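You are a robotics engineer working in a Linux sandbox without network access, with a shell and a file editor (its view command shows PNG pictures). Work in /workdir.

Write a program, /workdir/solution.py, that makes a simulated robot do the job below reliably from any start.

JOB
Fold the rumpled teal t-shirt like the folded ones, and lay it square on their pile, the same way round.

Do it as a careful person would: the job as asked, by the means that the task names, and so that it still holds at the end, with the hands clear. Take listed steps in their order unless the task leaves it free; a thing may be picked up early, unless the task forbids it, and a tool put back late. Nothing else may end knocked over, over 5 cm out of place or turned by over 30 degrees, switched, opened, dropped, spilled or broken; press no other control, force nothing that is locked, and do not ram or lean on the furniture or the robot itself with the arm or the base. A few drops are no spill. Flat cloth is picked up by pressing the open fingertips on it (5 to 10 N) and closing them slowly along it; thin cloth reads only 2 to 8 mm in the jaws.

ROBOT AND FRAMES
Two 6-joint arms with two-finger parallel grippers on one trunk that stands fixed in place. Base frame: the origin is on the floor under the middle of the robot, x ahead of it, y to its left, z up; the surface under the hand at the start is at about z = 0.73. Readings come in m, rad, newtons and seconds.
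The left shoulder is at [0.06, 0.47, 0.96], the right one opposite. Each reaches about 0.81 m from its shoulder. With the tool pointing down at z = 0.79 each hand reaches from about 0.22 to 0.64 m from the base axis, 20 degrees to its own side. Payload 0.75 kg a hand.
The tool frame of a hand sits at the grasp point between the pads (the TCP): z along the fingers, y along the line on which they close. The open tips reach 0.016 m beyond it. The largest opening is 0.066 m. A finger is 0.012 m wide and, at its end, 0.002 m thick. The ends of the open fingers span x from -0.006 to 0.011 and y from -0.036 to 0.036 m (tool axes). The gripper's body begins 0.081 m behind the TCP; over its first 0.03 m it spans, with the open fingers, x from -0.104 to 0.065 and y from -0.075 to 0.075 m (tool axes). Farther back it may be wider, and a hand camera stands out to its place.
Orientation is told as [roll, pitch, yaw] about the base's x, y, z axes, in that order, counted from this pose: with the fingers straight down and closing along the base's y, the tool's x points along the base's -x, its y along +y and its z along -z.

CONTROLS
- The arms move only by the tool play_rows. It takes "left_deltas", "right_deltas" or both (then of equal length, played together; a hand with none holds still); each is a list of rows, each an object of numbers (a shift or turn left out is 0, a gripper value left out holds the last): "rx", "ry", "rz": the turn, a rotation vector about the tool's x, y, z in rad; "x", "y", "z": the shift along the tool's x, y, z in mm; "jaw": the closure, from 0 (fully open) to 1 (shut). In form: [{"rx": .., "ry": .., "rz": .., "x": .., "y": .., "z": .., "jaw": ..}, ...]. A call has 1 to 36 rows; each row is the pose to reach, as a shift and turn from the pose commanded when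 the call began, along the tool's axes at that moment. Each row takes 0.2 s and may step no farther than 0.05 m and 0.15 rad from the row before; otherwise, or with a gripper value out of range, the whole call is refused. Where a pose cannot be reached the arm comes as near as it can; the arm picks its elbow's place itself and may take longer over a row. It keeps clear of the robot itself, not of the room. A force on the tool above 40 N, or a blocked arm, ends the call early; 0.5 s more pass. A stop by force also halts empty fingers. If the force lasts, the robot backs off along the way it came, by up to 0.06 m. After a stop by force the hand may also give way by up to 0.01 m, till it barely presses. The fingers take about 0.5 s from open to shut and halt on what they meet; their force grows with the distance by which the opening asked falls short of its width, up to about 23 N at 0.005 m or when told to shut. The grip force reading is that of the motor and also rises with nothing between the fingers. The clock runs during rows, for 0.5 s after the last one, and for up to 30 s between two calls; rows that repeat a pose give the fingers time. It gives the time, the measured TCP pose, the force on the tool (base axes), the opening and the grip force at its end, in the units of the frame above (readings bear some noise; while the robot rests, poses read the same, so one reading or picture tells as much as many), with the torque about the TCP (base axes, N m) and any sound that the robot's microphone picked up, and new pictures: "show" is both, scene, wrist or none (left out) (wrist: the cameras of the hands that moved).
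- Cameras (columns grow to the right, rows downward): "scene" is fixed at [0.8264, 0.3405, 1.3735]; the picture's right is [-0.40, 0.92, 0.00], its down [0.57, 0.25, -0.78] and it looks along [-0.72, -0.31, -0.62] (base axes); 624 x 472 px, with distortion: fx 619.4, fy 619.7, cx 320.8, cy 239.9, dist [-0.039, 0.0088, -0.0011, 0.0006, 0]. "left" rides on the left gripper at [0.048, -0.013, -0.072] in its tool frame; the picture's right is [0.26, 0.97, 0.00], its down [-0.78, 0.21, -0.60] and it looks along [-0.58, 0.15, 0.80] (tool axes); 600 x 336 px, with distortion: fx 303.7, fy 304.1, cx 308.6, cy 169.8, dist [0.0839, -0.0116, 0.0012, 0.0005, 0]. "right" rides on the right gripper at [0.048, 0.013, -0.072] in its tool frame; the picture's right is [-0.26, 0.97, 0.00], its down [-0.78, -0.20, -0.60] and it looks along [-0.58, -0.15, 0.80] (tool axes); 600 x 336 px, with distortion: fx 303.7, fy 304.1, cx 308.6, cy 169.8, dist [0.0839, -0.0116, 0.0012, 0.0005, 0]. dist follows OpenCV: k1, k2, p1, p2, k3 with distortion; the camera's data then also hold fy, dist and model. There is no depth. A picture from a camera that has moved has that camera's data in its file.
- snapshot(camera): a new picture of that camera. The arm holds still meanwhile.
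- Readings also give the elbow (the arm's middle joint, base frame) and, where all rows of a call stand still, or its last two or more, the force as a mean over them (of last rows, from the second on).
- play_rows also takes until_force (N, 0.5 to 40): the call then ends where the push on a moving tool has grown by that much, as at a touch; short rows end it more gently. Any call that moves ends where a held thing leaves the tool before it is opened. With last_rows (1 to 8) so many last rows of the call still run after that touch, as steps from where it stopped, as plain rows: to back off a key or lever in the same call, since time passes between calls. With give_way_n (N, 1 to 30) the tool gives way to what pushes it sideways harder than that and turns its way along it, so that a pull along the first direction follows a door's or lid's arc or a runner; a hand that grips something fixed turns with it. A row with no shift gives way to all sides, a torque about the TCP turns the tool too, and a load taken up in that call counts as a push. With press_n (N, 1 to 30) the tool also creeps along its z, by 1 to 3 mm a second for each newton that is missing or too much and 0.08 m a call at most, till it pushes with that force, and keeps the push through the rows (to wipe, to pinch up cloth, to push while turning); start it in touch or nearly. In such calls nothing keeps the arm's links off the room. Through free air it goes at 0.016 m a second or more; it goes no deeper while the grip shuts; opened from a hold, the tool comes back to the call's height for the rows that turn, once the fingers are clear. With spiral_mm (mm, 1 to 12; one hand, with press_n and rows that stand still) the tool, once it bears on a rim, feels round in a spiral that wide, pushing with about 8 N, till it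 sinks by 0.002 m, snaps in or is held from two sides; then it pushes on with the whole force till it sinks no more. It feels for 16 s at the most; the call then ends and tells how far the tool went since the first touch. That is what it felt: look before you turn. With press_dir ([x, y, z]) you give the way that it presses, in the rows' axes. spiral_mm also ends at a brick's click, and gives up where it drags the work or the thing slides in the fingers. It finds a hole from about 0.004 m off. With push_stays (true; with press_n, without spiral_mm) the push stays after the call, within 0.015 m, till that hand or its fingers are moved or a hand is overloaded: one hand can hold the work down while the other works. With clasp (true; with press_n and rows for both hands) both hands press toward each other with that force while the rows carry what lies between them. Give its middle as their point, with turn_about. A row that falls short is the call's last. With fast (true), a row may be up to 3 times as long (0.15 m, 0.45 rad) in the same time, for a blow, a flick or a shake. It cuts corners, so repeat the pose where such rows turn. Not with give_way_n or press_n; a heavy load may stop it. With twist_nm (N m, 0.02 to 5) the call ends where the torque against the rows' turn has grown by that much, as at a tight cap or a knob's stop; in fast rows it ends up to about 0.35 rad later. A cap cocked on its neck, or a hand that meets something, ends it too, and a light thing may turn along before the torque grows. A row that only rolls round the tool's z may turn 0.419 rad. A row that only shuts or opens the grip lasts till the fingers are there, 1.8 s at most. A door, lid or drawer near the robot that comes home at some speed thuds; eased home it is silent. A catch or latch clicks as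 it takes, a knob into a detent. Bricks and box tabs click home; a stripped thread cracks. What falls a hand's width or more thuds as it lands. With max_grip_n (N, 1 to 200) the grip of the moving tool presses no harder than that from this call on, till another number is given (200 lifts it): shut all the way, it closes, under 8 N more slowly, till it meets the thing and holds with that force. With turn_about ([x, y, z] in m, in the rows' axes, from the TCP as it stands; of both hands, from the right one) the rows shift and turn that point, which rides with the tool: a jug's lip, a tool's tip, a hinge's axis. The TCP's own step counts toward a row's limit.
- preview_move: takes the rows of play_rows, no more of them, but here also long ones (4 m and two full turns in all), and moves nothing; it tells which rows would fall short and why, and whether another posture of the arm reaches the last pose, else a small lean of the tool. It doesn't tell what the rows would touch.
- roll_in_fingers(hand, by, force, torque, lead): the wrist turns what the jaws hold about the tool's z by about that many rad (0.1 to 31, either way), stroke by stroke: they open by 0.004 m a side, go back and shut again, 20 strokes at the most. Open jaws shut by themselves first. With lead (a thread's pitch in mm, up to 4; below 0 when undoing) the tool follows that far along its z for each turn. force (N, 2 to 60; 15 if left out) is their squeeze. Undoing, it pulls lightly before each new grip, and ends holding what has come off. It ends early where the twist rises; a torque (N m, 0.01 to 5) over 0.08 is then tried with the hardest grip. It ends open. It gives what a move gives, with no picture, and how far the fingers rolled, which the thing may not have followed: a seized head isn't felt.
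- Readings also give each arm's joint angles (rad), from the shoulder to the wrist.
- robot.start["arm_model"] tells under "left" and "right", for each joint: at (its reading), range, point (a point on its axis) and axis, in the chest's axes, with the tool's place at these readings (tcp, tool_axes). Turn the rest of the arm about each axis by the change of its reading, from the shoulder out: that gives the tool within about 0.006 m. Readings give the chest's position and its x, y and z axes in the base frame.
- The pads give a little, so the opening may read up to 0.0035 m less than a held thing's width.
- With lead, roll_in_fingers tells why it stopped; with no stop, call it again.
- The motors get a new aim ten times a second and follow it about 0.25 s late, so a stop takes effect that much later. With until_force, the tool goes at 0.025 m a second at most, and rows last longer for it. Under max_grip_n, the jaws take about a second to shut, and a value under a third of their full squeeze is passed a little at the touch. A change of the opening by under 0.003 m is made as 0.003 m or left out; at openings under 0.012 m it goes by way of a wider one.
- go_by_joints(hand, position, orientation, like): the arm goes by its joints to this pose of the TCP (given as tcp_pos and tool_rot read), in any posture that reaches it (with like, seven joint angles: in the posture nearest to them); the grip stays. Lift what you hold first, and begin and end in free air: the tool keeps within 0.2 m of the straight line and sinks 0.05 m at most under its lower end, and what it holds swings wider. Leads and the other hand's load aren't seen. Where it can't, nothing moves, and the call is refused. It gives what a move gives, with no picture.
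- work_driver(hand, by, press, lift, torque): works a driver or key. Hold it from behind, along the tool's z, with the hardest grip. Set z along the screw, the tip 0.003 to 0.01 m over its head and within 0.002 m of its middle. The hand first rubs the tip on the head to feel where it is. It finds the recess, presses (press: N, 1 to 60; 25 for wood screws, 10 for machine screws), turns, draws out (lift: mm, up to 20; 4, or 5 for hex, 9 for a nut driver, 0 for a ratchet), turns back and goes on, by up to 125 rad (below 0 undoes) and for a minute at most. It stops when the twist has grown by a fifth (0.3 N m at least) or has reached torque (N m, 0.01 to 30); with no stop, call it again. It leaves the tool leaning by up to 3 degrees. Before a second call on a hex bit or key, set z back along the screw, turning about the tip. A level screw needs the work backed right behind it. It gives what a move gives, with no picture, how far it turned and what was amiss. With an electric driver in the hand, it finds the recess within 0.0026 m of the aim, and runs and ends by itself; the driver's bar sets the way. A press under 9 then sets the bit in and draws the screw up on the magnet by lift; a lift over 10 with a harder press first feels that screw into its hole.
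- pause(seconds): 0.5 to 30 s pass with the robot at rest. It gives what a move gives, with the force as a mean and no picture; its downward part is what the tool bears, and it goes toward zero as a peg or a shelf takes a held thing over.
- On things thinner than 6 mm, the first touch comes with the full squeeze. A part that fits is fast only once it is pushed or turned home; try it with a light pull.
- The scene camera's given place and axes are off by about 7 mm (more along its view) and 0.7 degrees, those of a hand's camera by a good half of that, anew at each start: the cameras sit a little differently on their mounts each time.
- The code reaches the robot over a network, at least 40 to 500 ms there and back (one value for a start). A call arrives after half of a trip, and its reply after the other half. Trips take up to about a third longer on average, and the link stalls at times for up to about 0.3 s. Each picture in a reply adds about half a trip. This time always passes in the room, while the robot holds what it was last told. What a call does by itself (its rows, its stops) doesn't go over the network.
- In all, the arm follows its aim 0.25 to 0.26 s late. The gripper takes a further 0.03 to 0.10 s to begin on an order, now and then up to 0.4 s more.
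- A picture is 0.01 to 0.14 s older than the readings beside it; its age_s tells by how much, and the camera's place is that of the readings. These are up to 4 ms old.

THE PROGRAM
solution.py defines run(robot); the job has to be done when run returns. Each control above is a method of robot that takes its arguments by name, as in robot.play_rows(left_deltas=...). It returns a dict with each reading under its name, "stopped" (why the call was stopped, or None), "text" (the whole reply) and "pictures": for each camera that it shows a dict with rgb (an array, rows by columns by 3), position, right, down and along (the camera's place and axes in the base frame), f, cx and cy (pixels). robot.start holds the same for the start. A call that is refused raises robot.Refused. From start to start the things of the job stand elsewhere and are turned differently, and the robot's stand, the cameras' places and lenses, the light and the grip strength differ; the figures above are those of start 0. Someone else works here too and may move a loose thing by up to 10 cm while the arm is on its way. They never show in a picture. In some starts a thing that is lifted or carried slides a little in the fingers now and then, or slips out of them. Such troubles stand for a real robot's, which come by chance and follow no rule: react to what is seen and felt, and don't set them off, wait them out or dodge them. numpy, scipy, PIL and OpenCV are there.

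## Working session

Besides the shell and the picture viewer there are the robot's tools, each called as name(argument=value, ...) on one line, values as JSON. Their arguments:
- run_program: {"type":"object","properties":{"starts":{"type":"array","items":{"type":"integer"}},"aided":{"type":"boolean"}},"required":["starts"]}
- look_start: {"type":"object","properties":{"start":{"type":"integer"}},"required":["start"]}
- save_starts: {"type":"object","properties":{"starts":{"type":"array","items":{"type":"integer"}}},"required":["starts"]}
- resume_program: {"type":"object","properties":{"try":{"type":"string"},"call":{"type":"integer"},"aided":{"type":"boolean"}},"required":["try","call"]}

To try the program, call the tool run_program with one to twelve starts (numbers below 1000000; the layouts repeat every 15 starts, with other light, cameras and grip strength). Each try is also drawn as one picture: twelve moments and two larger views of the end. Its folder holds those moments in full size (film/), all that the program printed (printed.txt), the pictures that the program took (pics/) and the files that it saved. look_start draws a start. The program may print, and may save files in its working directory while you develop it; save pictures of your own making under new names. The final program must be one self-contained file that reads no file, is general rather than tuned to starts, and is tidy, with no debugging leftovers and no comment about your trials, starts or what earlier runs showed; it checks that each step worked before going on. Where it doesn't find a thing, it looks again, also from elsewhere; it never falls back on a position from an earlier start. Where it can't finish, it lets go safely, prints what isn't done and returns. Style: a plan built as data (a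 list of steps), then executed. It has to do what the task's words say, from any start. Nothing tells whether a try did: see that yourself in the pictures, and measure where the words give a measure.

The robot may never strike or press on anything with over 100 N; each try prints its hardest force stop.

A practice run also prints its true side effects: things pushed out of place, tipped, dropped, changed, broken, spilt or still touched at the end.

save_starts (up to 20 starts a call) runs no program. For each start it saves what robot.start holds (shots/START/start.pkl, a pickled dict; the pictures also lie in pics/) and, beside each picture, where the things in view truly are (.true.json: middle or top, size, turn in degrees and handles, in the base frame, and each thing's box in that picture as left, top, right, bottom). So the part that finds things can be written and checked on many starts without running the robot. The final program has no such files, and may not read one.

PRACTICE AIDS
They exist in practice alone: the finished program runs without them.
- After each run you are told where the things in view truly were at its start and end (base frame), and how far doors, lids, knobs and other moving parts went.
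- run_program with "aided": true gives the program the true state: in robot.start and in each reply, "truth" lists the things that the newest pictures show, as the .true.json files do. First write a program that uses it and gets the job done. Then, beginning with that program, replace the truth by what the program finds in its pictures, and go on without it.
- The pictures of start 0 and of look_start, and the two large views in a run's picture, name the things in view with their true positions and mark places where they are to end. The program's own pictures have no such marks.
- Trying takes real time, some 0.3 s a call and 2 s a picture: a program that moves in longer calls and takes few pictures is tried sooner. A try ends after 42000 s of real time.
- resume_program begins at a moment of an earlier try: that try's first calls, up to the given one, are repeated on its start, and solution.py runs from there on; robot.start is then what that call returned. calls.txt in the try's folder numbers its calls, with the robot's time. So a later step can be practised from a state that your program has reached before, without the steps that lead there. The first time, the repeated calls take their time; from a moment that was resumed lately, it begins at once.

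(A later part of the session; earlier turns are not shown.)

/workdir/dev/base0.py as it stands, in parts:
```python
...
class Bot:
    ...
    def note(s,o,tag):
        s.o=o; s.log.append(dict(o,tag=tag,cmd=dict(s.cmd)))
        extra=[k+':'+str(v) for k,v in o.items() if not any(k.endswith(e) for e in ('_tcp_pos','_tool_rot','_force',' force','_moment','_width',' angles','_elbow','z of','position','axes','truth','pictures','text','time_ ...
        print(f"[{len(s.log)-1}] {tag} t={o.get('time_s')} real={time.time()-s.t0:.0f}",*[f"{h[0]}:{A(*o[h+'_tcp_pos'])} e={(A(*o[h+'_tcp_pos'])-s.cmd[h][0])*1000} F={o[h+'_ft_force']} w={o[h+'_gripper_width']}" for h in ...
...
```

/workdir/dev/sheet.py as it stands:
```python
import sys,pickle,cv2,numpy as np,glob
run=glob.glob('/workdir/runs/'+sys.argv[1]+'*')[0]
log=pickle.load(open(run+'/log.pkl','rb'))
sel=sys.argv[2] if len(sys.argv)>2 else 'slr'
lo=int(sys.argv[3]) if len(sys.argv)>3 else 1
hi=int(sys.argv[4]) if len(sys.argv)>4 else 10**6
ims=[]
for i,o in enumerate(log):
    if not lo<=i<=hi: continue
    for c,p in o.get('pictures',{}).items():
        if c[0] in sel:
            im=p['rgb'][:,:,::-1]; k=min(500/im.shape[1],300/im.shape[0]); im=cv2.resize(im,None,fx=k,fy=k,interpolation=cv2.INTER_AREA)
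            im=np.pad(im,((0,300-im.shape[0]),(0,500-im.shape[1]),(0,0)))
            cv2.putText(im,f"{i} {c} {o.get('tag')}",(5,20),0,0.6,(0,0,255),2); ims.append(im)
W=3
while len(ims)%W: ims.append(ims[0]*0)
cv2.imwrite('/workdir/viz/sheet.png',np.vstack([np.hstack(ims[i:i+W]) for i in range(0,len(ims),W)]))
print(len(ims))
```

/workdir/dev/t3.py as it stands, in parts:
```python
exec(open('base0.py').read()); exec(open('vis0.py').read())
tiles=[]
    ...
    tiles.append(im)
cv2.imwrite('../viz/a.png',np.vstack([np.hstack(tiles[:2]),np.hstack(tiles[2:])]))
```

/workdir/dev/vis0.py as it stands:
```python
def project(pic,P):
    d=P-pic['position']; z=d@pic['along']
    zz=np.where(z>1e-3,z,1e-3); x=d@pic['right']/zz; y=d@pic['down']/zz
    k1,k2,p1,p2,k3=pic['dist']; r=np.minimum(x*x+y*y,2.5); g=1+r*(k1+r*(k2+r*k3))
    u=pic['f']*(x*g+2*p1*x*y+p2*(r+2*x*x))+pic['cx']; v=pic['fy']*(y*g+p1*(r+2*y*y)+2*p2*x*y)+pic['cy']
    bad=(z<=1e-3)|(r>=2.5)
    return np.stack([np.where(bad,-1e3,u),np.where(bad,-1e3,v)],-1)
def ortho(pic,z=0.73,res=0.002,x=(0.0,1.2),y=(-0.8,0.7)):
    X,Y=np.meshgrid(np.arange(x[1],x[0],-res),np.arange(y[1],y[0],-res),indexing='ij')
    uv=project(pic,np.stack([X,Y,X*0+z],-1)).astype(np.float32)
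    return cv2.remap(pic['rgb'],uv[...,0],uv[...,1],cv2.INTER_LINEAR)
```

run_program(starts=[2,17,32,47,62,77], aided=true)

```text
start 2: the program ran to its end; ended at 23 s after 9 calls; force stops 1, the hardest at 46 N; side effects: none; picture: runs/006_start2/film.png
truly, at the start (base frame, m): small teal t-shirt middle [0.329, -0.015, 0.762], its own corners (two of the hem, then the upper outer ends) [[0.251, -0.007, 0.731], [0.323, -0.011, 0.731], [0.362, -0.121, 0.731], [0.288, 0.07, 0.731]], the middle of its top edge [0.408, -0.051, 0.735], 21% lying open; folded orange t-shirt middle [0.37, -0.51, 0.769], turned -89.0 degrees; folded yellow t-shirt middle [0.38, -0.506, 0.748], turned -91.0 degrees; linen board middle [0.375, -0.505, 0.734], turned -90.0 degrees
truly, at the end (base frame, m): small teal t-shirt middle [0.467, 0.085, 0.742], its own corners (two of the hem, then the upper outer ends) [[0.488, 0.226, 0.731], [0.57, 0.026, 0.731], [0.671, 0.101, 0.738], [0.293, 0.13, 0.74]], the middle of its top edge [0.499, 0.157, 0.749], 42% lying open
0 {'name': 'small teal t-shirt', 'centre': [0.366, 0.085, 0.982], 'corners': [[0.29, 0.068, 0.795], [0.418, 0.005, 0.872], [0.435, 0.12, 1.009], [0.31, 0.169, 0.902]], 'top_z': 1.186, 'own_corners': [[0.41, 0.127, 0.937], [0.307, 0.064, 0.771], [0.353, 0.093, 0.78], [0.366, 0.102, 1.162]], 'lies_open': 0.13, 'neck': [0.447, 0.087, 0.98]} 0.0047 0.0
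0 {'name': 'small teal t-shirt', 'centre': [0.467, 0.085, 0.742], 'corners': [[0.27, 0.112, 0.746], [0.581, -0.057, 0.746], [0.675, 0.094, 0.733], [0.488, 0.226, 0.731]], 'top_z': 0.771, 'own_corners': [[0.488, 0.226, 0.731], [0.57, 0.026, 0.731], [0.671, 0.101, 0.738], [0.293, 0.13, 0.74]], 'lies_open': 0.42, 'neck': [0.499, 0.157, 0.749]} 439.6752257347107

start 17: the program ran to its end; ended at 26 s after 9 calls; force stops 0; side effects: none; picture: runs/006_start17/film.png
truly, at the start (base frame, m): small teal t-shirt middle [0.329, -0.015, 0.762], its own corners (two of the hem, then the upper outer ends) [[0.251, -0.007, 0.731], [0.323, -0.011, 0.731], [0.362, -0.121, 0.731], [0.288, 0.07, 0.731]], the middle of its top edge [0.408, -0.051, 0.735], 21% lying open
truly, at the end (base frame, m): small teal t-shirt middle [0.332, -0.108, 0.737], its own corners (two of the hem, then the upper outer ends) [[0.493, 0.071, 0.737], [0.517, -0.247, 0.732], [0.268, -0.33, 0.742], [0.27, 0.089, 0.731]], the middle of its top edge [0.374, -0.124, 0.736], 63% lying open
1 {'name': 'small teal t-shirt', 'centre': [0.359, -0.09, 1.115], 'corners': [[0.331, -0.33, 1.181], [0.371, -0.315, 1.189], [0.37, 0.112, 1.146], [0.343, 0.131, 1.158]], 'top_z': 1.215, 'own_corners': [[0.351, 0.05, 0.932], [0.35, -0.232, 0.936], [0.345, -0.322, 1.188], [0.351, 0.111, 1.148]], 'lies_open': 0.14, 'neck': [0.376, -0.104, 1.088]} 0.004 0.004
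1 {'name': 'small teal t-shirt', 'centre': [0.332, -0.108, 0.737], 'corners': [[0.251, 0.105, 0.738], [0.251, -0.336, 0.735], [0.517, -0.247, 0.732], [0.493, 0.071, 0.737]], 'top_z': 0.763, 'own_corners': [[0.493, 0.071, 0.737], [0.517, -0.247, 0.732], [0.268, -0.33, 0.742], [0.27, 0.089, 0.731]], 'lies_open': 0.63, 'neck': [0.374, -0.124, 0.736]} 525.9341099262238

start 32: the program ran to its end; ended at 27 s after 9 calls; force stops 0; side effects: none; picture: runs/006_start32/film.png
truly, at the start (base frame, m): small teal t-shirt middle [0.329, -0.015, 0.762], its own corners (two of the hem, then the upper outer ends) [[0.251, -0.007, 0.731], [0.323, -0.011, 0.731], [0.362, -0.121, 0.731], [0.288, 0.07, 0.731]], the middle of its top edge [0.408, -0.051, 0.735], 21% lying open
truly, at the end (base frame, m): small teal t-shirt middle [0.34, -0.253, 0.74], its own corners (two of the hem, then the upper outer ends) [[0.313, -0.003, 0.733], [0.561, -0.218, 0.735], [0.322, -0.403, 0.742], [0.186, -0.244, 0.756]], the middle of its top edge [0.395, -0.246, 0.745], 56% lying open
2 {'name': 'small teal t-shirt', 'centre': [0.363, -0.087, 1.104], 'corners': [[0.343, 0.131, 1.155], [0.342, -0.335, 1.172], [0.375, -0.321, 1.19], [0.367, 0.119, 1.145]], 'top_z': 1.206, 'own_corners': [[0.354, 0.054, 0.92], [0.361, -0.226, 0.926], [0.359, -0.323, 1.171], [0.351, 0.11, 1.138]], 'lies_open': 0.13, 'neck': [0.374, -0.107, 1.079]} 0.0042 0.0036
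2 {'name': 'small teal t-shirt', 'centre': [0.34, -0.253, 0.74], 'corners': [[0.171, -0.212, 0.735], [0.358, -0.419, 0.766], [0.561, -0.218, 0.735], [0.313, -0.003, 0.733]], 'top_z': 0.785, 'own_corners': [[0.313, -0.003, 0.733], [0.561, -0.218, 0.735], [0.322, -0.403, 0.742], [0.186, -0.244, 0.756]], 'lies_open': 0.56, 'neck': [0.395, -0.246, 0.745]} 618.738091468811

start 47: the program ran to its end; ended at 31 s after 9 calls; force stops 0; side effects: none; picture: runs/006_start47/film.png
truly, at the start (base frame, m): small teal t-shirt middle [0.329, -0.015, 0.762], its own corners (two of the hem, then the upper outer ends) [[0.251, -0.007, 0.731], [0.323, -0.011, 0.731], [0.362, -0.121, 0.731], [0.288, 0.07, 0.731]], the middle of its top edge [0.408, -0.051, 0.735], 21% lying open; folded orange t-shirt middle [0.37, -0.51, 0.769], turned -89.0 degrees; folded yellow t-shirt middle [0.38, -0.506, 0.748], turned -91.0 degrees; linen board middle [0.375, -0.505, 0.734], turned -90.0 degrees
truly, at the end (base frame, m): small teal t-shirt middle [0.346, -0.049, 0.737], its own corners (two of the hem, then the upper outer ends) [[0.533, 0.091, 0.732], [0.501, -0.228, 0.732], [0.287, -0.255, 0.739], [0.324, 0.132, 0.731]], the middle of its top edge [0.379, -0.065, 0.736], 63% lying open
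3 {'name': 'small teal t-shirt', 'centre': [0.361, -0.082, 1.101], 'corners': [[0.348, 0.118, 1.152], [0.344, -0.317, 1.182], [0.358, -0.315, 1.181], [0.369, 0.108, 1.144]], 'top_z': 1.208, 'own_corners': [[0.345, 0.066, 0.918], [0.35, -0.229, 0.918], [0.358, -0.303, 1.184], [0.357, 0.094, 1.133]], 'lies_open': 0.13, 'neck': [0.363, -0.087, 1.071]} 0.0045 0.0034
3 {'name': 'small teal t-shirt', 'centre': [0.346, -0.049, 0.737], 'corners': [[0.242, -0.229, 0.732], [0.501, -0.228, 0.732], [0.533, 0.091, 0.732], [0.301, 0.155, 0.737]], 'top_z': 0.767, 'own_corners': [[0.533, 0.091, 0.732], [0.501, -0.228, 0.732], [0.287, -0.255, 0.739], [0.324, 0.132, 0.731]], 'lies_open': 0.63, 'neck': [0.379, -0.065, 0.736]} 827.4812479019165

start 62: the program ran to its end; ended at 32 s after 9 calls; force stops 1, the hardest at 43 N; side effects: none; picture: runs/006_start62/film.png
truly, at the start (base frame, m): small teal t-shirt middle [0.329, -0.015, 0.762], its own corners (two of the hem, then the upper outer ends) [[0.251, -0.007, 0.731], [0.323, -0.011, 0.731], [0.362, -0.121, 0.731], [0.288, 0.07, 0.731]], the middle of its top edge [0.408, -0.051, 0.735], 21% lying open; folded orange t-shirt middle [0.37, -0.51, 0.769], turned -89.0 degrees; folded yellow t-shirt middle [0.38, -0.506, 0.748], turned -91.0 degrees
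truly, at the end (base frame, m): small teal t-shirt middle [0.329, -0.096, 0.737], its own corners (two of the hem, then the upper outer ends) [[0.486, 0.084, 0.738], [0.516, -0.231, 0.733], [0.294, -0.324, 0.738], [0.265, 0.1, 0.738]], the middle of its top edge [0.365, -0.119, 0.736], 61% lying open
4 {'name': 'small teal t-shirt', 'centre': [0.361, -0.085, 1.113], 'corners': [[0.341, 0.126, 1.169], [0.344, -0.332, 1.181], [0.371, -0.323, 1.197], [0.374, 0.107, 1.16]], 'top_z': 1.211, 'own_corners': [[0.358, 0.065, 0.935], [0.354, -0.222, 0.927], [0.356, -0.319, 1.188], [0.358, 0.109, 1.165]], 'lies_open': 0.13, 'neck': [0.371, -0.106, 1.086]} 0.005 0.0031
4 {'name': 'small teal t-shirt', 'centre': [0.329, -0.096, 0.737], 'corners': [[0.223, 0.09, 0.735], [0.277, -0.329, 0.747], [0.516, -0.231, 0.733], [0.486, 0.084, 0.738]], 'top_z': 0.765, 'own_corners': [[0.486, 0.084, 0.738], [0.516, -0.231, 0.733], [0.294, -0.324, 0.738], [0.265, 0.1, 0.738]], 'lies_open': 0.61, 'neck': [0.365, -0.119, 0.736]} 645.4625821113586

start 77: the program ran to its end; ended at 29 s after 9 calls; force stops 0; side effects: none; picture: runs/006_start77/film.png
truly, at the start (base frame, m): small teal t-shirt middle [0.329, -0.015, 0.762], its own corners (two of the hem, then the upper outer ends) [[0.251, -0.007, 0.731], [0.323, -0.011, 0.731], [0.362, -0.121, 0.731], [0.288, 0.07, 0.731]], the middle of its top edge [0.408, -0.051, 0.735], 21% lying open; folded orange t-shirt middle [0.37, -0.51, 0.769], turned -89.0 degrees; folded yellow t-shirt middle [0.38, -0.505, 0.748], turned -91.0 degrees; linen board middle [0.375, -0.505, 0.734], turned -90.0 degrees
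truly, at the end (base frame, m): small teal t-shirt middle [0.315, -0.205, 0.742], its own corners (two of the hem, then the upper outer ends) [[0.361, 0.03, 0.735], [0.519, -0.256, 0.732], [0.262, -0.376, 0.753], [0.225, -0.057, 0.741]], the middle of its top edge [0.366, -0.225, 0.743], 51% lying open
5 {'name': 'small teal t-shirt', 'centre': [0.359, -0.091, 1.106], 'corners': [[0.342, 0.133, 1.155], [0.342, -0.342, 1.175], [0.37, -0.326, 1.191], [0.376, 0.111, 1.174]], 'top_z': 1.201, 'own_corners': [[0.354, 0.054, 0.927], [0.343, -0.225, 0.925], [0.354, -0.33, 1.171], [0.36, 0.119, 1.155]], 'lies_open': 0.14, 'neck': [0.372, -0.114, 1.078]} 0.0048 0.0042
5 {'name': 'small teal t-shirt', 'centre': [0.315, -0.205, 0.742], 'corners': [[0.197, -0.081, 0.747], [0.284, -0.402, 0.743], [0.519, -0.256, 0.732], [0.361, 0.03, 0.735]], 'top_z': 0.782, 'own_corners': [[0.361, 0.03, 0.735], [0.519, -0.256, 0.732], [0.262, -0.376, 0.753], [0.225, -0.057, 0.741]], 'lies_open': 0.51, 'neck': [0.366, -0.225, 0.743]} 612.8115904331207
```

```bash
cd /workdir; cat runs/006_start2/trace.txt runs/006_start32/trace.txt runs/006_start62/trace.txt| cut -c1-330; python3 dev/sheet.py 006_start32 slr 2
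```

```text
[1] hover t=2.4 real=5 l:[0.271 0.059 0.873] e=[ 2.478 -1.51   7.3  ] F=[2.0, -1.8, 5.1] w=0.046 r:[ 0.371 -0.107  0.875] e=[3.015 1.195 8.6  ] F=[0.2, 0.8, 4.0] w=0.046
[2] hover t=3.4 real=10 l:[0.27  0.057 0.795] e=[ 1.578 -3.61   9.4  ] F=[1.3, -2.4, 4.5] w=0.046 r:[ 0.373 -0.105  0.795] e=[4.615 2.995 9.5  ] F=[1.8, 0.5, 3.3] w=0.046
[3] down t=5.0 real=36 l:[0.277 0.045 0.758] e=[  8.278 -15.11   31.8  ] F=[-7.4, 11.9, 31.8] w=0.0458 r:[ 0.373 -0.106  0.748] e=[ 4.815  2.495 21.5  ] F=[-11.2, -12.9, 31.1] w=0.0462
[4] shut t=5.9 real=64 l:[0.276 0.043 0.759] e=[  7.178 -17.31   32.7  ] F=[-2.1, 0.9, 2.7] w=0.0334 r:[ 0.376 -0.107  0.748] e=[ 8.015  1.295 21.7  ] F=[0.8, 0.3, 4.6] w=0.0333 stopped:stopped in row 1 (right hand): the force on the tool passed its limit at 46 N (the readings are from after the stop); the commanded pose is now 
[5] lift t=9.0 real=167 l:[0.35  0.077 1.185] e=[ -0.2  -2.6 -14.7] F=[-0.5, -0.4, -6.9] w=0.0047 r:[ 0.352 -0.279  1.191] e=[ 1.9  1.5 -9.3] F=[1.2, 2.1, -5.2] w=0.0 stops so far:1, the hardest at 46 N
[6] spread t=10.2 real=203 l:[0.35  0.106 1.194] e=[ 0.  -4.2 -5.7] F=[7.3, -7.4, 3.9] w=0.0047 r:[ 0.353 -0.311  1.198] e=[ 3.1 -0.6 -2.3] F=[6.2, 5.0, 4.6] w=0.0 stops so far:1, the hardest at 46 N
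[7] lay t=15.6 real=361 l:[0.277 0.108 0.779] e=[ 7.1 -2.4  8.6] F=[-0.1, -0.9, 4.2] w=0.0042 r:[ 0.275 -0.306  0.776] e=[5.  3.9 6.3] F=[2.6, -0.8, 5.9] w=0.0 stops so far:1, the hardest at 46 N
[8] open t=17.7 real=422 l:[0.298 0.138 0.889] e=[ -2.3   2.6 -10.7] F=[-0.7, -0.1, -6.8] w=0.0659 r:[ 0.298 -0.334  0.896] e=[-2.1  1.4 -4.1] F=[0.5, 1.7, -7.3] w=0.0657 stops so far:1, the hardest at 46 N
[9] view t=23.0 real=440 l:[0.423 0.146 1.187] e=[  3.1  -3.6 -13.2] F=[0.6, -0.1, -6.7] w=0.0659 r:[ 0.418 -0.205  1.203] e=[-1.5 -5.   2.6] F=[-8.4, -6.2, -9.4] w=0.0657 stops so far:1, the hardest at 46 N
[1] hover t=2.5 real=5 l:[0.272 0.06  0.871] e=[ 2.878 -0.51   5.1  ] F=[2.1, -3.5, 3.6] w=0.046 r:[ 0.369 -0.105  0.874] e=[0.415 2.795 7.5  ] F=[0.1, 0.8, 5.4] w=0.046
[2] hover t=3.5 real=10 l:[0.271 0.057 0.794] e=[ 2.278 -2.91   8.1  ] F=[1.8, -1.3, 3.5] w=0.046 r:[ 0.367 -0.105  0.792] e=[-0.885  3.295  6.3  ] F=[2.0, 0.9, 4.4] w=0.046
[3] down t=4.9 real=28 l:[0.271 0.055 0.758] e=[ 2.378 -5.11  12.   ] F=[-1.0, 3.7, 12.9] w=0.0458 r:[ 0.366 -0.106  0.75 ] e=[-2.085  2.395  3.9  ] F=[-5.5, -5.5, 4.7] w=0.046
[4] shut t=9.5 real=173 l:[0.271 0.054 0.757] e=[ 1.778 -6.71  11.5  ] F=[-4.8, 7.1, 10.1] w=0.0044 r:[ 0.371 -0.099  0.748] e=[3.215 9.495 2.2  ] F=[-2.8, -3.2, 11.4] w=0.0036
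[5] lift t=12.6 real=271 l:[0.354 0.071 1.17 ] e=[  3.7  -9.  -29.8] F=[-1.0, -1.6, -5.4] w=0.0042 r:[ 0.355 -0.271  1.18 ] e=[  4.8   8.9 -20. ] F=[1.6, 2.2, -5.2] w=0.0036
[6] spread t=14.1 real=324 l:[0.349 0.123 1.179] e=[ -0.9 -17.2 -21.2] F=[6.1, -18.0, 6.7] w=0.0042 r:[ 0.355 -0.324  1.19 ] e=[ 4.7 16.5 -9.8] F=[5.5, 12.7, 5.6] w=0.0036
  !! unreachable right [ 0.27 -0.34  0.77] [ 0.554  0.143  2.707  3.142  0.009 -3.142]
[7] lay t=19.6 real=511 l:[0.275 0.127 0.774] e=[  5.1 -13.4   3.7] F=[1.4, -15.2, 1.8] w=0.004 r:[ 0.28  -0.329  0.779] e=[10.4 11.4  8.6] F=[3.9, 15.0, 7.3] w=0.0038 right hand out of reach, approached as far as the arm can:row 22 (row 22: the arm can't take that pose from this posture; short by 0.01 m and 0.017 rad)
[8] open t=22.0 real=577 l:[0.274 0.139 0.765] e=[ -26.2  -26.2 -135.3] F=[-0.1, -1.0, 3.4] w=0.066 r:[ 0.28  -0.322  0.78 ] e=[ -19.7   42.7 -120.1] F=[1.6, 2.9, 0.2] w=0.066 right hand out of reach, approached as far as the arm can:row 1 (row 1: the arm can't take that pose from this posture; short by 0.0 m and 0.07 rad)
[9] view t=27.2 real=619 l:[0.387 0.109 1.043] e=[ -32.7  -40.8 -156.7] F=[1.7, -0.6, -6.4] w=0.066 r:[ 0.421 -0.217  1.175] e=[  0.9 -16.7 -25. ] F=[1.3, 1.4, -4.6] w=0.066
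[1] hover t=2.4 real=5 l:[0.273 0.062 0.858] e=[ 4.178  1.59  -8.   ] F=[5.9, -10.5, -2.4] w=0.0661 r:[ 0.369 -0.106  0.876] e=[0.715 1.795 9.6  ] F=[-0.9, 0.5, 4.7] w=0.0661
[2] hover t=3.5 real=10 l:[0.272 0.059 0.795] e=[ 3.578 -1.81   9.5  ] F=[0.6, -2.7, 4.4] w=0.0661 r:[ 0.37  -0.107  0.796] e=[ 1.315  0.895 10.3  ] F=[0.7, 2.2, 4.0] w=0.0661
[3] down t=5.4 real=43 l:[0.278 0.049 0.758] e=[  9.178 -11.61   31.8  ] F=[3.0, -5.3, 2.3] w=0.0661 r:[ 0.37  -0.108  0.749] e=[ 1.715 -0.205 22.6  ] F=[-0.9, 0.2, 6.4] w=0.0658 stopped:stopped in row 4 (right hand): the force on the tool passed its limit at 43 N (the readings are from after the stop); the commanded pose is now
[4] shut t=12.9 real=245 l:[0.276 0.05  0.758] e=[-1.5  1.6 -0.2] F=[0.9, -1.0, 0.9] w=0.005 r:[ 0.371 -0.108  0.749] e=[1.  0.3 0.2] F=[-1.0, -0.4, 2.0] w=0.0031 stops so far:1, the hardest at 43 N
[5] lift t=16.4 real=369 l:[0.354 0.075 1.188] e=[  4.2  -4.5 -12.1] F=[1.0, -1.9, -6.9] w=0.005 r:[ 0.35  -0.279  1.193] e=[ 0.2  1.4 -6.9] F=[2.4, 3.0, -3.8] w=0.0031 stops so far:1, the hardest at 43 N
[6] spread t=18.0 real=440 l:[0.351 0.115 1.193] e=[  1.3 -10.4  -6.7] F=[6.2, -12.8, 5.4] w=0.005 r:[ 0.351 -0.32   1.198] e=[ 1.3  4.8 -1.7] F=[6.2, 8.6, 5.0] w=0.0031 stops so far:1, the hardest at 43 N
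[7] lay t=23.8 real=602 l:[0.272 0.119 0.779] e=[ 1.7 -5.6  9.2] F=[1.2, -5.0, 2.4] w=0.0048 r:[ 0.281 -0.321  0.78 ] e=[10.8  3.6 10. ] F=[2.8, 2.4, 2.5] w=0.0031 right hand out of reach, approached as far as the arm can:row 22 (row 22: the arm can't take that pose from this posture; short by 0.007 m and 0.017 rad) stops so far
[8] open t=26.4 real=632 l:[0.297 0.151 0.889] e=[ -3.2   1.3 -10.5] F=[-0.4, 0.1, -7.1] w=0.0661 r:[ 0.295 -0.351  0.887] e=[ -4.8  -1.  -12.7] F=[1.1, 1.5, -8.5] w=0.0661 stops so far:1, the hardest at 43 N
[9] view t=31.8 real=645 l:[0.422 0.146 1.188] e=[  2.5  -3.8 -12.3] F=[-1.6, 1.1, -6.7] w=0.0661 r:[ 0.425 -0.203  1.191] e=[ 4.9 -2.9 -9.3] F=[-8.2, -6.7, -8.7] w=0.0661 stops so far:1, the hardest at 43 N
15
```

View /workdir/viz/sheet.png

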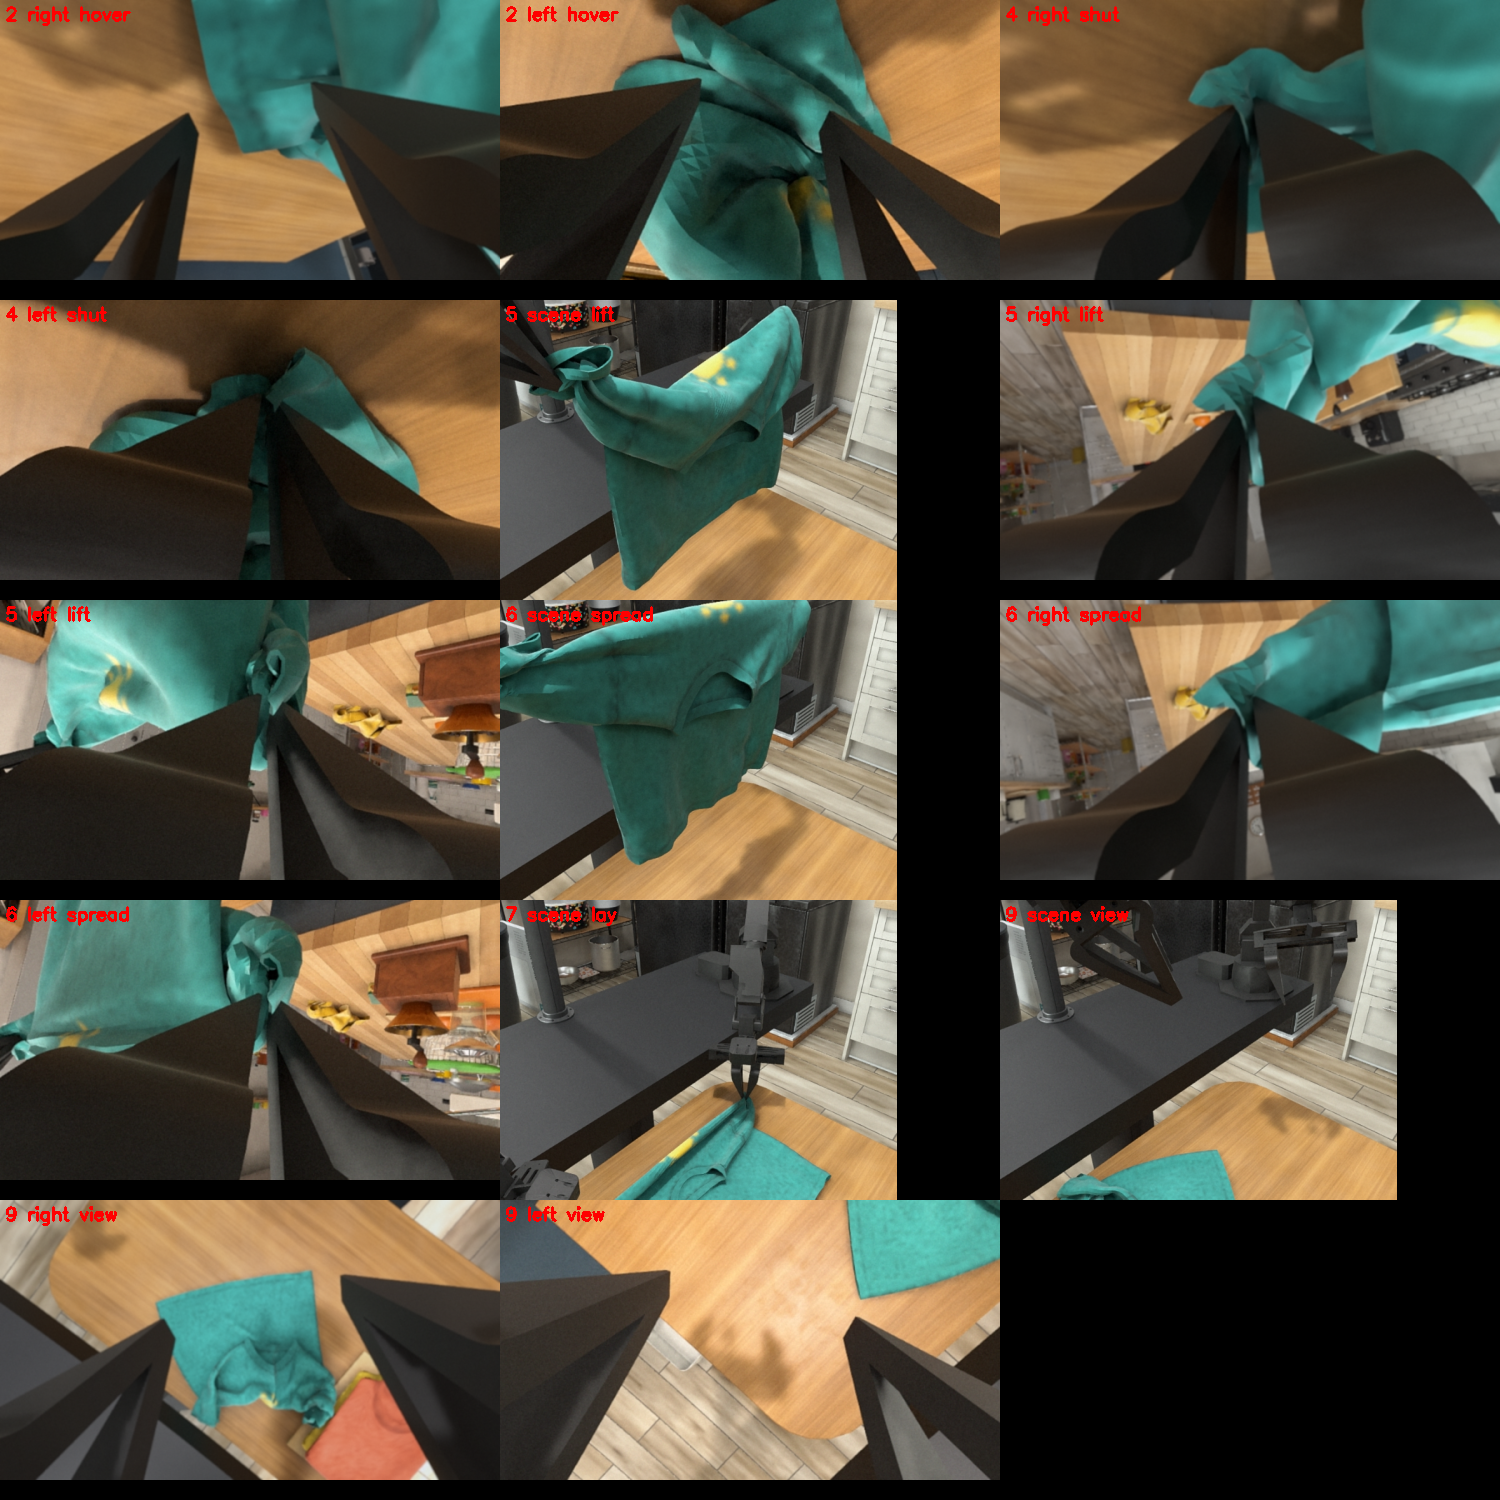

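```bash
cd /workdir/dev; grep -h stopped ../runs/006_start62/trace.txt | cut -c150-; cat ../runs/006_start17/trace.txt ../runs/006_start47/trace.txt| cut -c1-200; cat > t4.py <<'E'
exec(open('base0.py').read()); exec(open('vis0.py').read())
tiles=[]
for s in (17,47,62):
    log=pickle.load(open(f'../runs/006_start{s}/log.pkl','rb'))
    t=log[-1]['truth'][0]; cx,cy=0.4,-0.1
    for c in ('left','right'):
        im=ortho(log[-1]['pictures'][c],res=0.0014,x=(cx-0.35,cx+0.35),y=(cy-0.35,cy+0.35))[:500,:500,::-1].copy()
        for k,p in enumerate(t['own_corners']+[t['neck']]):
            q=(int((cy+0.35-p[1])/0.0014),int((cx+0.35-p[0])/0.0014)); cv2.circle(im,q,4,(0,0,255),-1); cv2.putText(im,str(k),q,0,0.8,(0,0,255),2)
        tiles.append(im)
cv2.imwrite('../viz/a.png',np.vstack([np.hstack(tiles[0::2]),np.hstack(tiles[1::2])]))
E
python3 t4.py
```

```text
] F=[-0.9, 0.2, 6.4] w=0.0658 stopped:stopped in row 4 (right hand): the force on the tool passed its limit at 43 N (the readings are from after the stop); the commanded pose is now the measured one stops so far:1, the hardest at 43 N stopped in row 4 (right hand):the force on the tool passed its limit at 43 N (the readings are from after the stop); the commanded pose is now the measured one
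[1] hover t=2.4 real=6 l:[0.272 0.063 0.859] e=[ 2.978  2.29  -6.6  ] F=[6.1, -10.1, -3.4] w=0.0459 r:[ 0.37  -0.103  0.875] e=[1.915 4.695 9.2  ] F=[0.0, 2.0, 3.4] w=0.0459
[2] hover t=3.5 real=10 l:[0.271 0.058 0.796] e=[ 2.478 -2.01   9.8  ] F=[1.8, -1.6, 4.4] w=0.0459 r:[ 0.372 -0.103  0.794] e=[3.415 4.595 8.3  ] F=[0.5, 2.0, 4.1] w=0.0459
[3] down t=5.0 real=30 l:[0.272 0.055 0.758] e=[ 3.478 -5.51  17.   ] F=[-5.4, 8.8, 16.2] w=0.0459 r:[ 0.371 -0.104  0.748] e=[3.015 3.695 7.2  ] F=[-1.2, -1.6, 5.8] w=0.0459
[4] shut t=6.8 real=103 l:[0.272 0.053 0.757] e=[ 3.178 -7.71  16.   ] F=[-4.0, 5.5, 13.6] w=0.0043 r:[ 0.372 -0.102  0.749] e=[4.215 5.695 7.5  ] F=[-3.5, -2.3, 5.5] w=0.004
[5] lift t=10.2 real=210 l:[0.349 0.075 1.187] e=[ -1.3  -4.7 -13. ] F=[4.0, -6.1, 0.1] w=0.0043 r:[ 0.349 -0.279  1.192] e=[-1.3  0.9 -8.2] F=[0.8, 3.6, -5.7] w=0.0036
[6] spread t=11.7 real=250 l:[0.347 0.117 1.193] e=[-2.9 -8.2 -7. ] F=[6.7, -15.7, 7.2] w=0.004 r:[ 0.349 -0.32   1.199] e=[-1.   5.2 -0.8] F=[6.3, 10.8, 5.2] w=0.004
[7] lay t=17.2 real=439 l:[0.275 0.114 0.781] e=[  5.  -10.8  10.8] F=[1.1, -7.8, 3.7] w=0.004 r:[ 0.276 -0.316  0.778] e=[5.7 9.4 7.7] F=[4.1, 5.1, 5.3] w=0.0036
[8] open t=20.3 real=511 l:[0.297 0.154 0.889] e=[ -3.1   3.6 -10.8] F=[0.1, -0.5, -6.8] w=0.066 r:[ 0.296 -0.347  0.896] e=[-4.2  2.8 -3.7] F=[1.7, 1.3, -7.2] w=0.0657
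[9] view t=25.6 real=526 l:[0.423 0.149 1.189] e=[  3.2  -1.1 -10.9] F=[-0.8, 0.1, -6.0] w=0.066 r:[ 0.419 -0.206  1.204] e=[-1.4 -5.9  3.6] F=[-7.3, -6.7, -8.5] w=0.0657
[1] hover t=2.4 real=5 l:[0.272 0.063 0.858] e=[ 2.778  2.29  -8.1  ] F=[5.8, -9.6, -1.9] w=0.033 r:[ 0.372 -0.108  0.874] e=[ 4.015 -0.105  7.7  ] F=[1.8, 1.3, 4.4] w=0.033
[2] hover t=3.5 real=9 l:[0.272 0.056 0.796] e=[ 3.378 -4.41   9.9  ] F=[1.1, -1.5, 4.1] w=0.033 r:[ 0.372 -0.106  0.794] e=[3.415 1.595 8.2  ] F=[1.2, 1.2, 3.9] w=0.033
[3] down t=5.2 real=37 l:[0.276 0.046 0.758] e=[  7.378 -14.51   32.   ] F=[-6.2, 13.1, 31.9] w=0.0329 r:[ 0.374 -0.104  0.748] e=[ 5.615  3.795 21.5  ] F=[-13.5, -14.9, 30.2] w=0.0331
[4] shut t=12.1 real=558 l:[0.275 0.041 0.758] e=[  6.678 -18.91   31.6  ] F=[-4.3, 4.9, 30.5] w=0.0048 r:[ 0.376 -0.096  0.748] e=[ 7.815 12.595 21.7  ] F=[-7.5, -5.2, 21.5] w=0.0072
[5] lift t=15.5 real=651 l:[0.35  0.077 1.187] e=[ -0.2  -3.1 -13. ] F=[0.4, -1.7, -6.4] w=0.0045 r:[ 0.351 -0.279  1.19 ] e=[ 0.9  0.7 -9.8] F=[2.8, 3.4, -5.2] w=0.0034
[6] spread t=17.0 real=675 l:[0.35  0.106 1.193] e=[-0.4 -3.8 -7. ] F=[5.5, -10.6, 6.0] w=0.0045 r:[ 0.35  -0.306  1.198] e=[ 0.4  3.7 -2. ] F=[6.2, 7.4, 5.1] w=0.0034
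[7] lay t=22.6 real=781 l:[0.274 0.104 0.781] e=[ 4.  -6.3 11.4] F=[1.9, -4.9, 3.5] w=0.0043 r:[ 0.277 -0.307  0.775] e=[6.6 3.4 5.4] F=[2.7, 4.7, 6.8] w=0.0034
[8] open t=24.9 real=815 l:[0.298 0.137 0.891] e=[-1.9  1.7 -8.7] F=[-1.0, -0.3, -6.4] w=0.066 r:[ 0.297 -0.334  0.893] e=[-3.   1.1 -6.8] F=[1.6, 1.1, -7.3] w=0.066
[9] view t=30.3 real=827 l:[0.423 0.149 1.188] e=[  3.2  -1.1 -11.6] F=[0.1, -0.4, -6.4] w=0.066 r:[ 0.418 -0.204  1.202] e=[-2.2 -3.7  1.7] F=[-8.1, -7.2, -9.4] w=0.066
```

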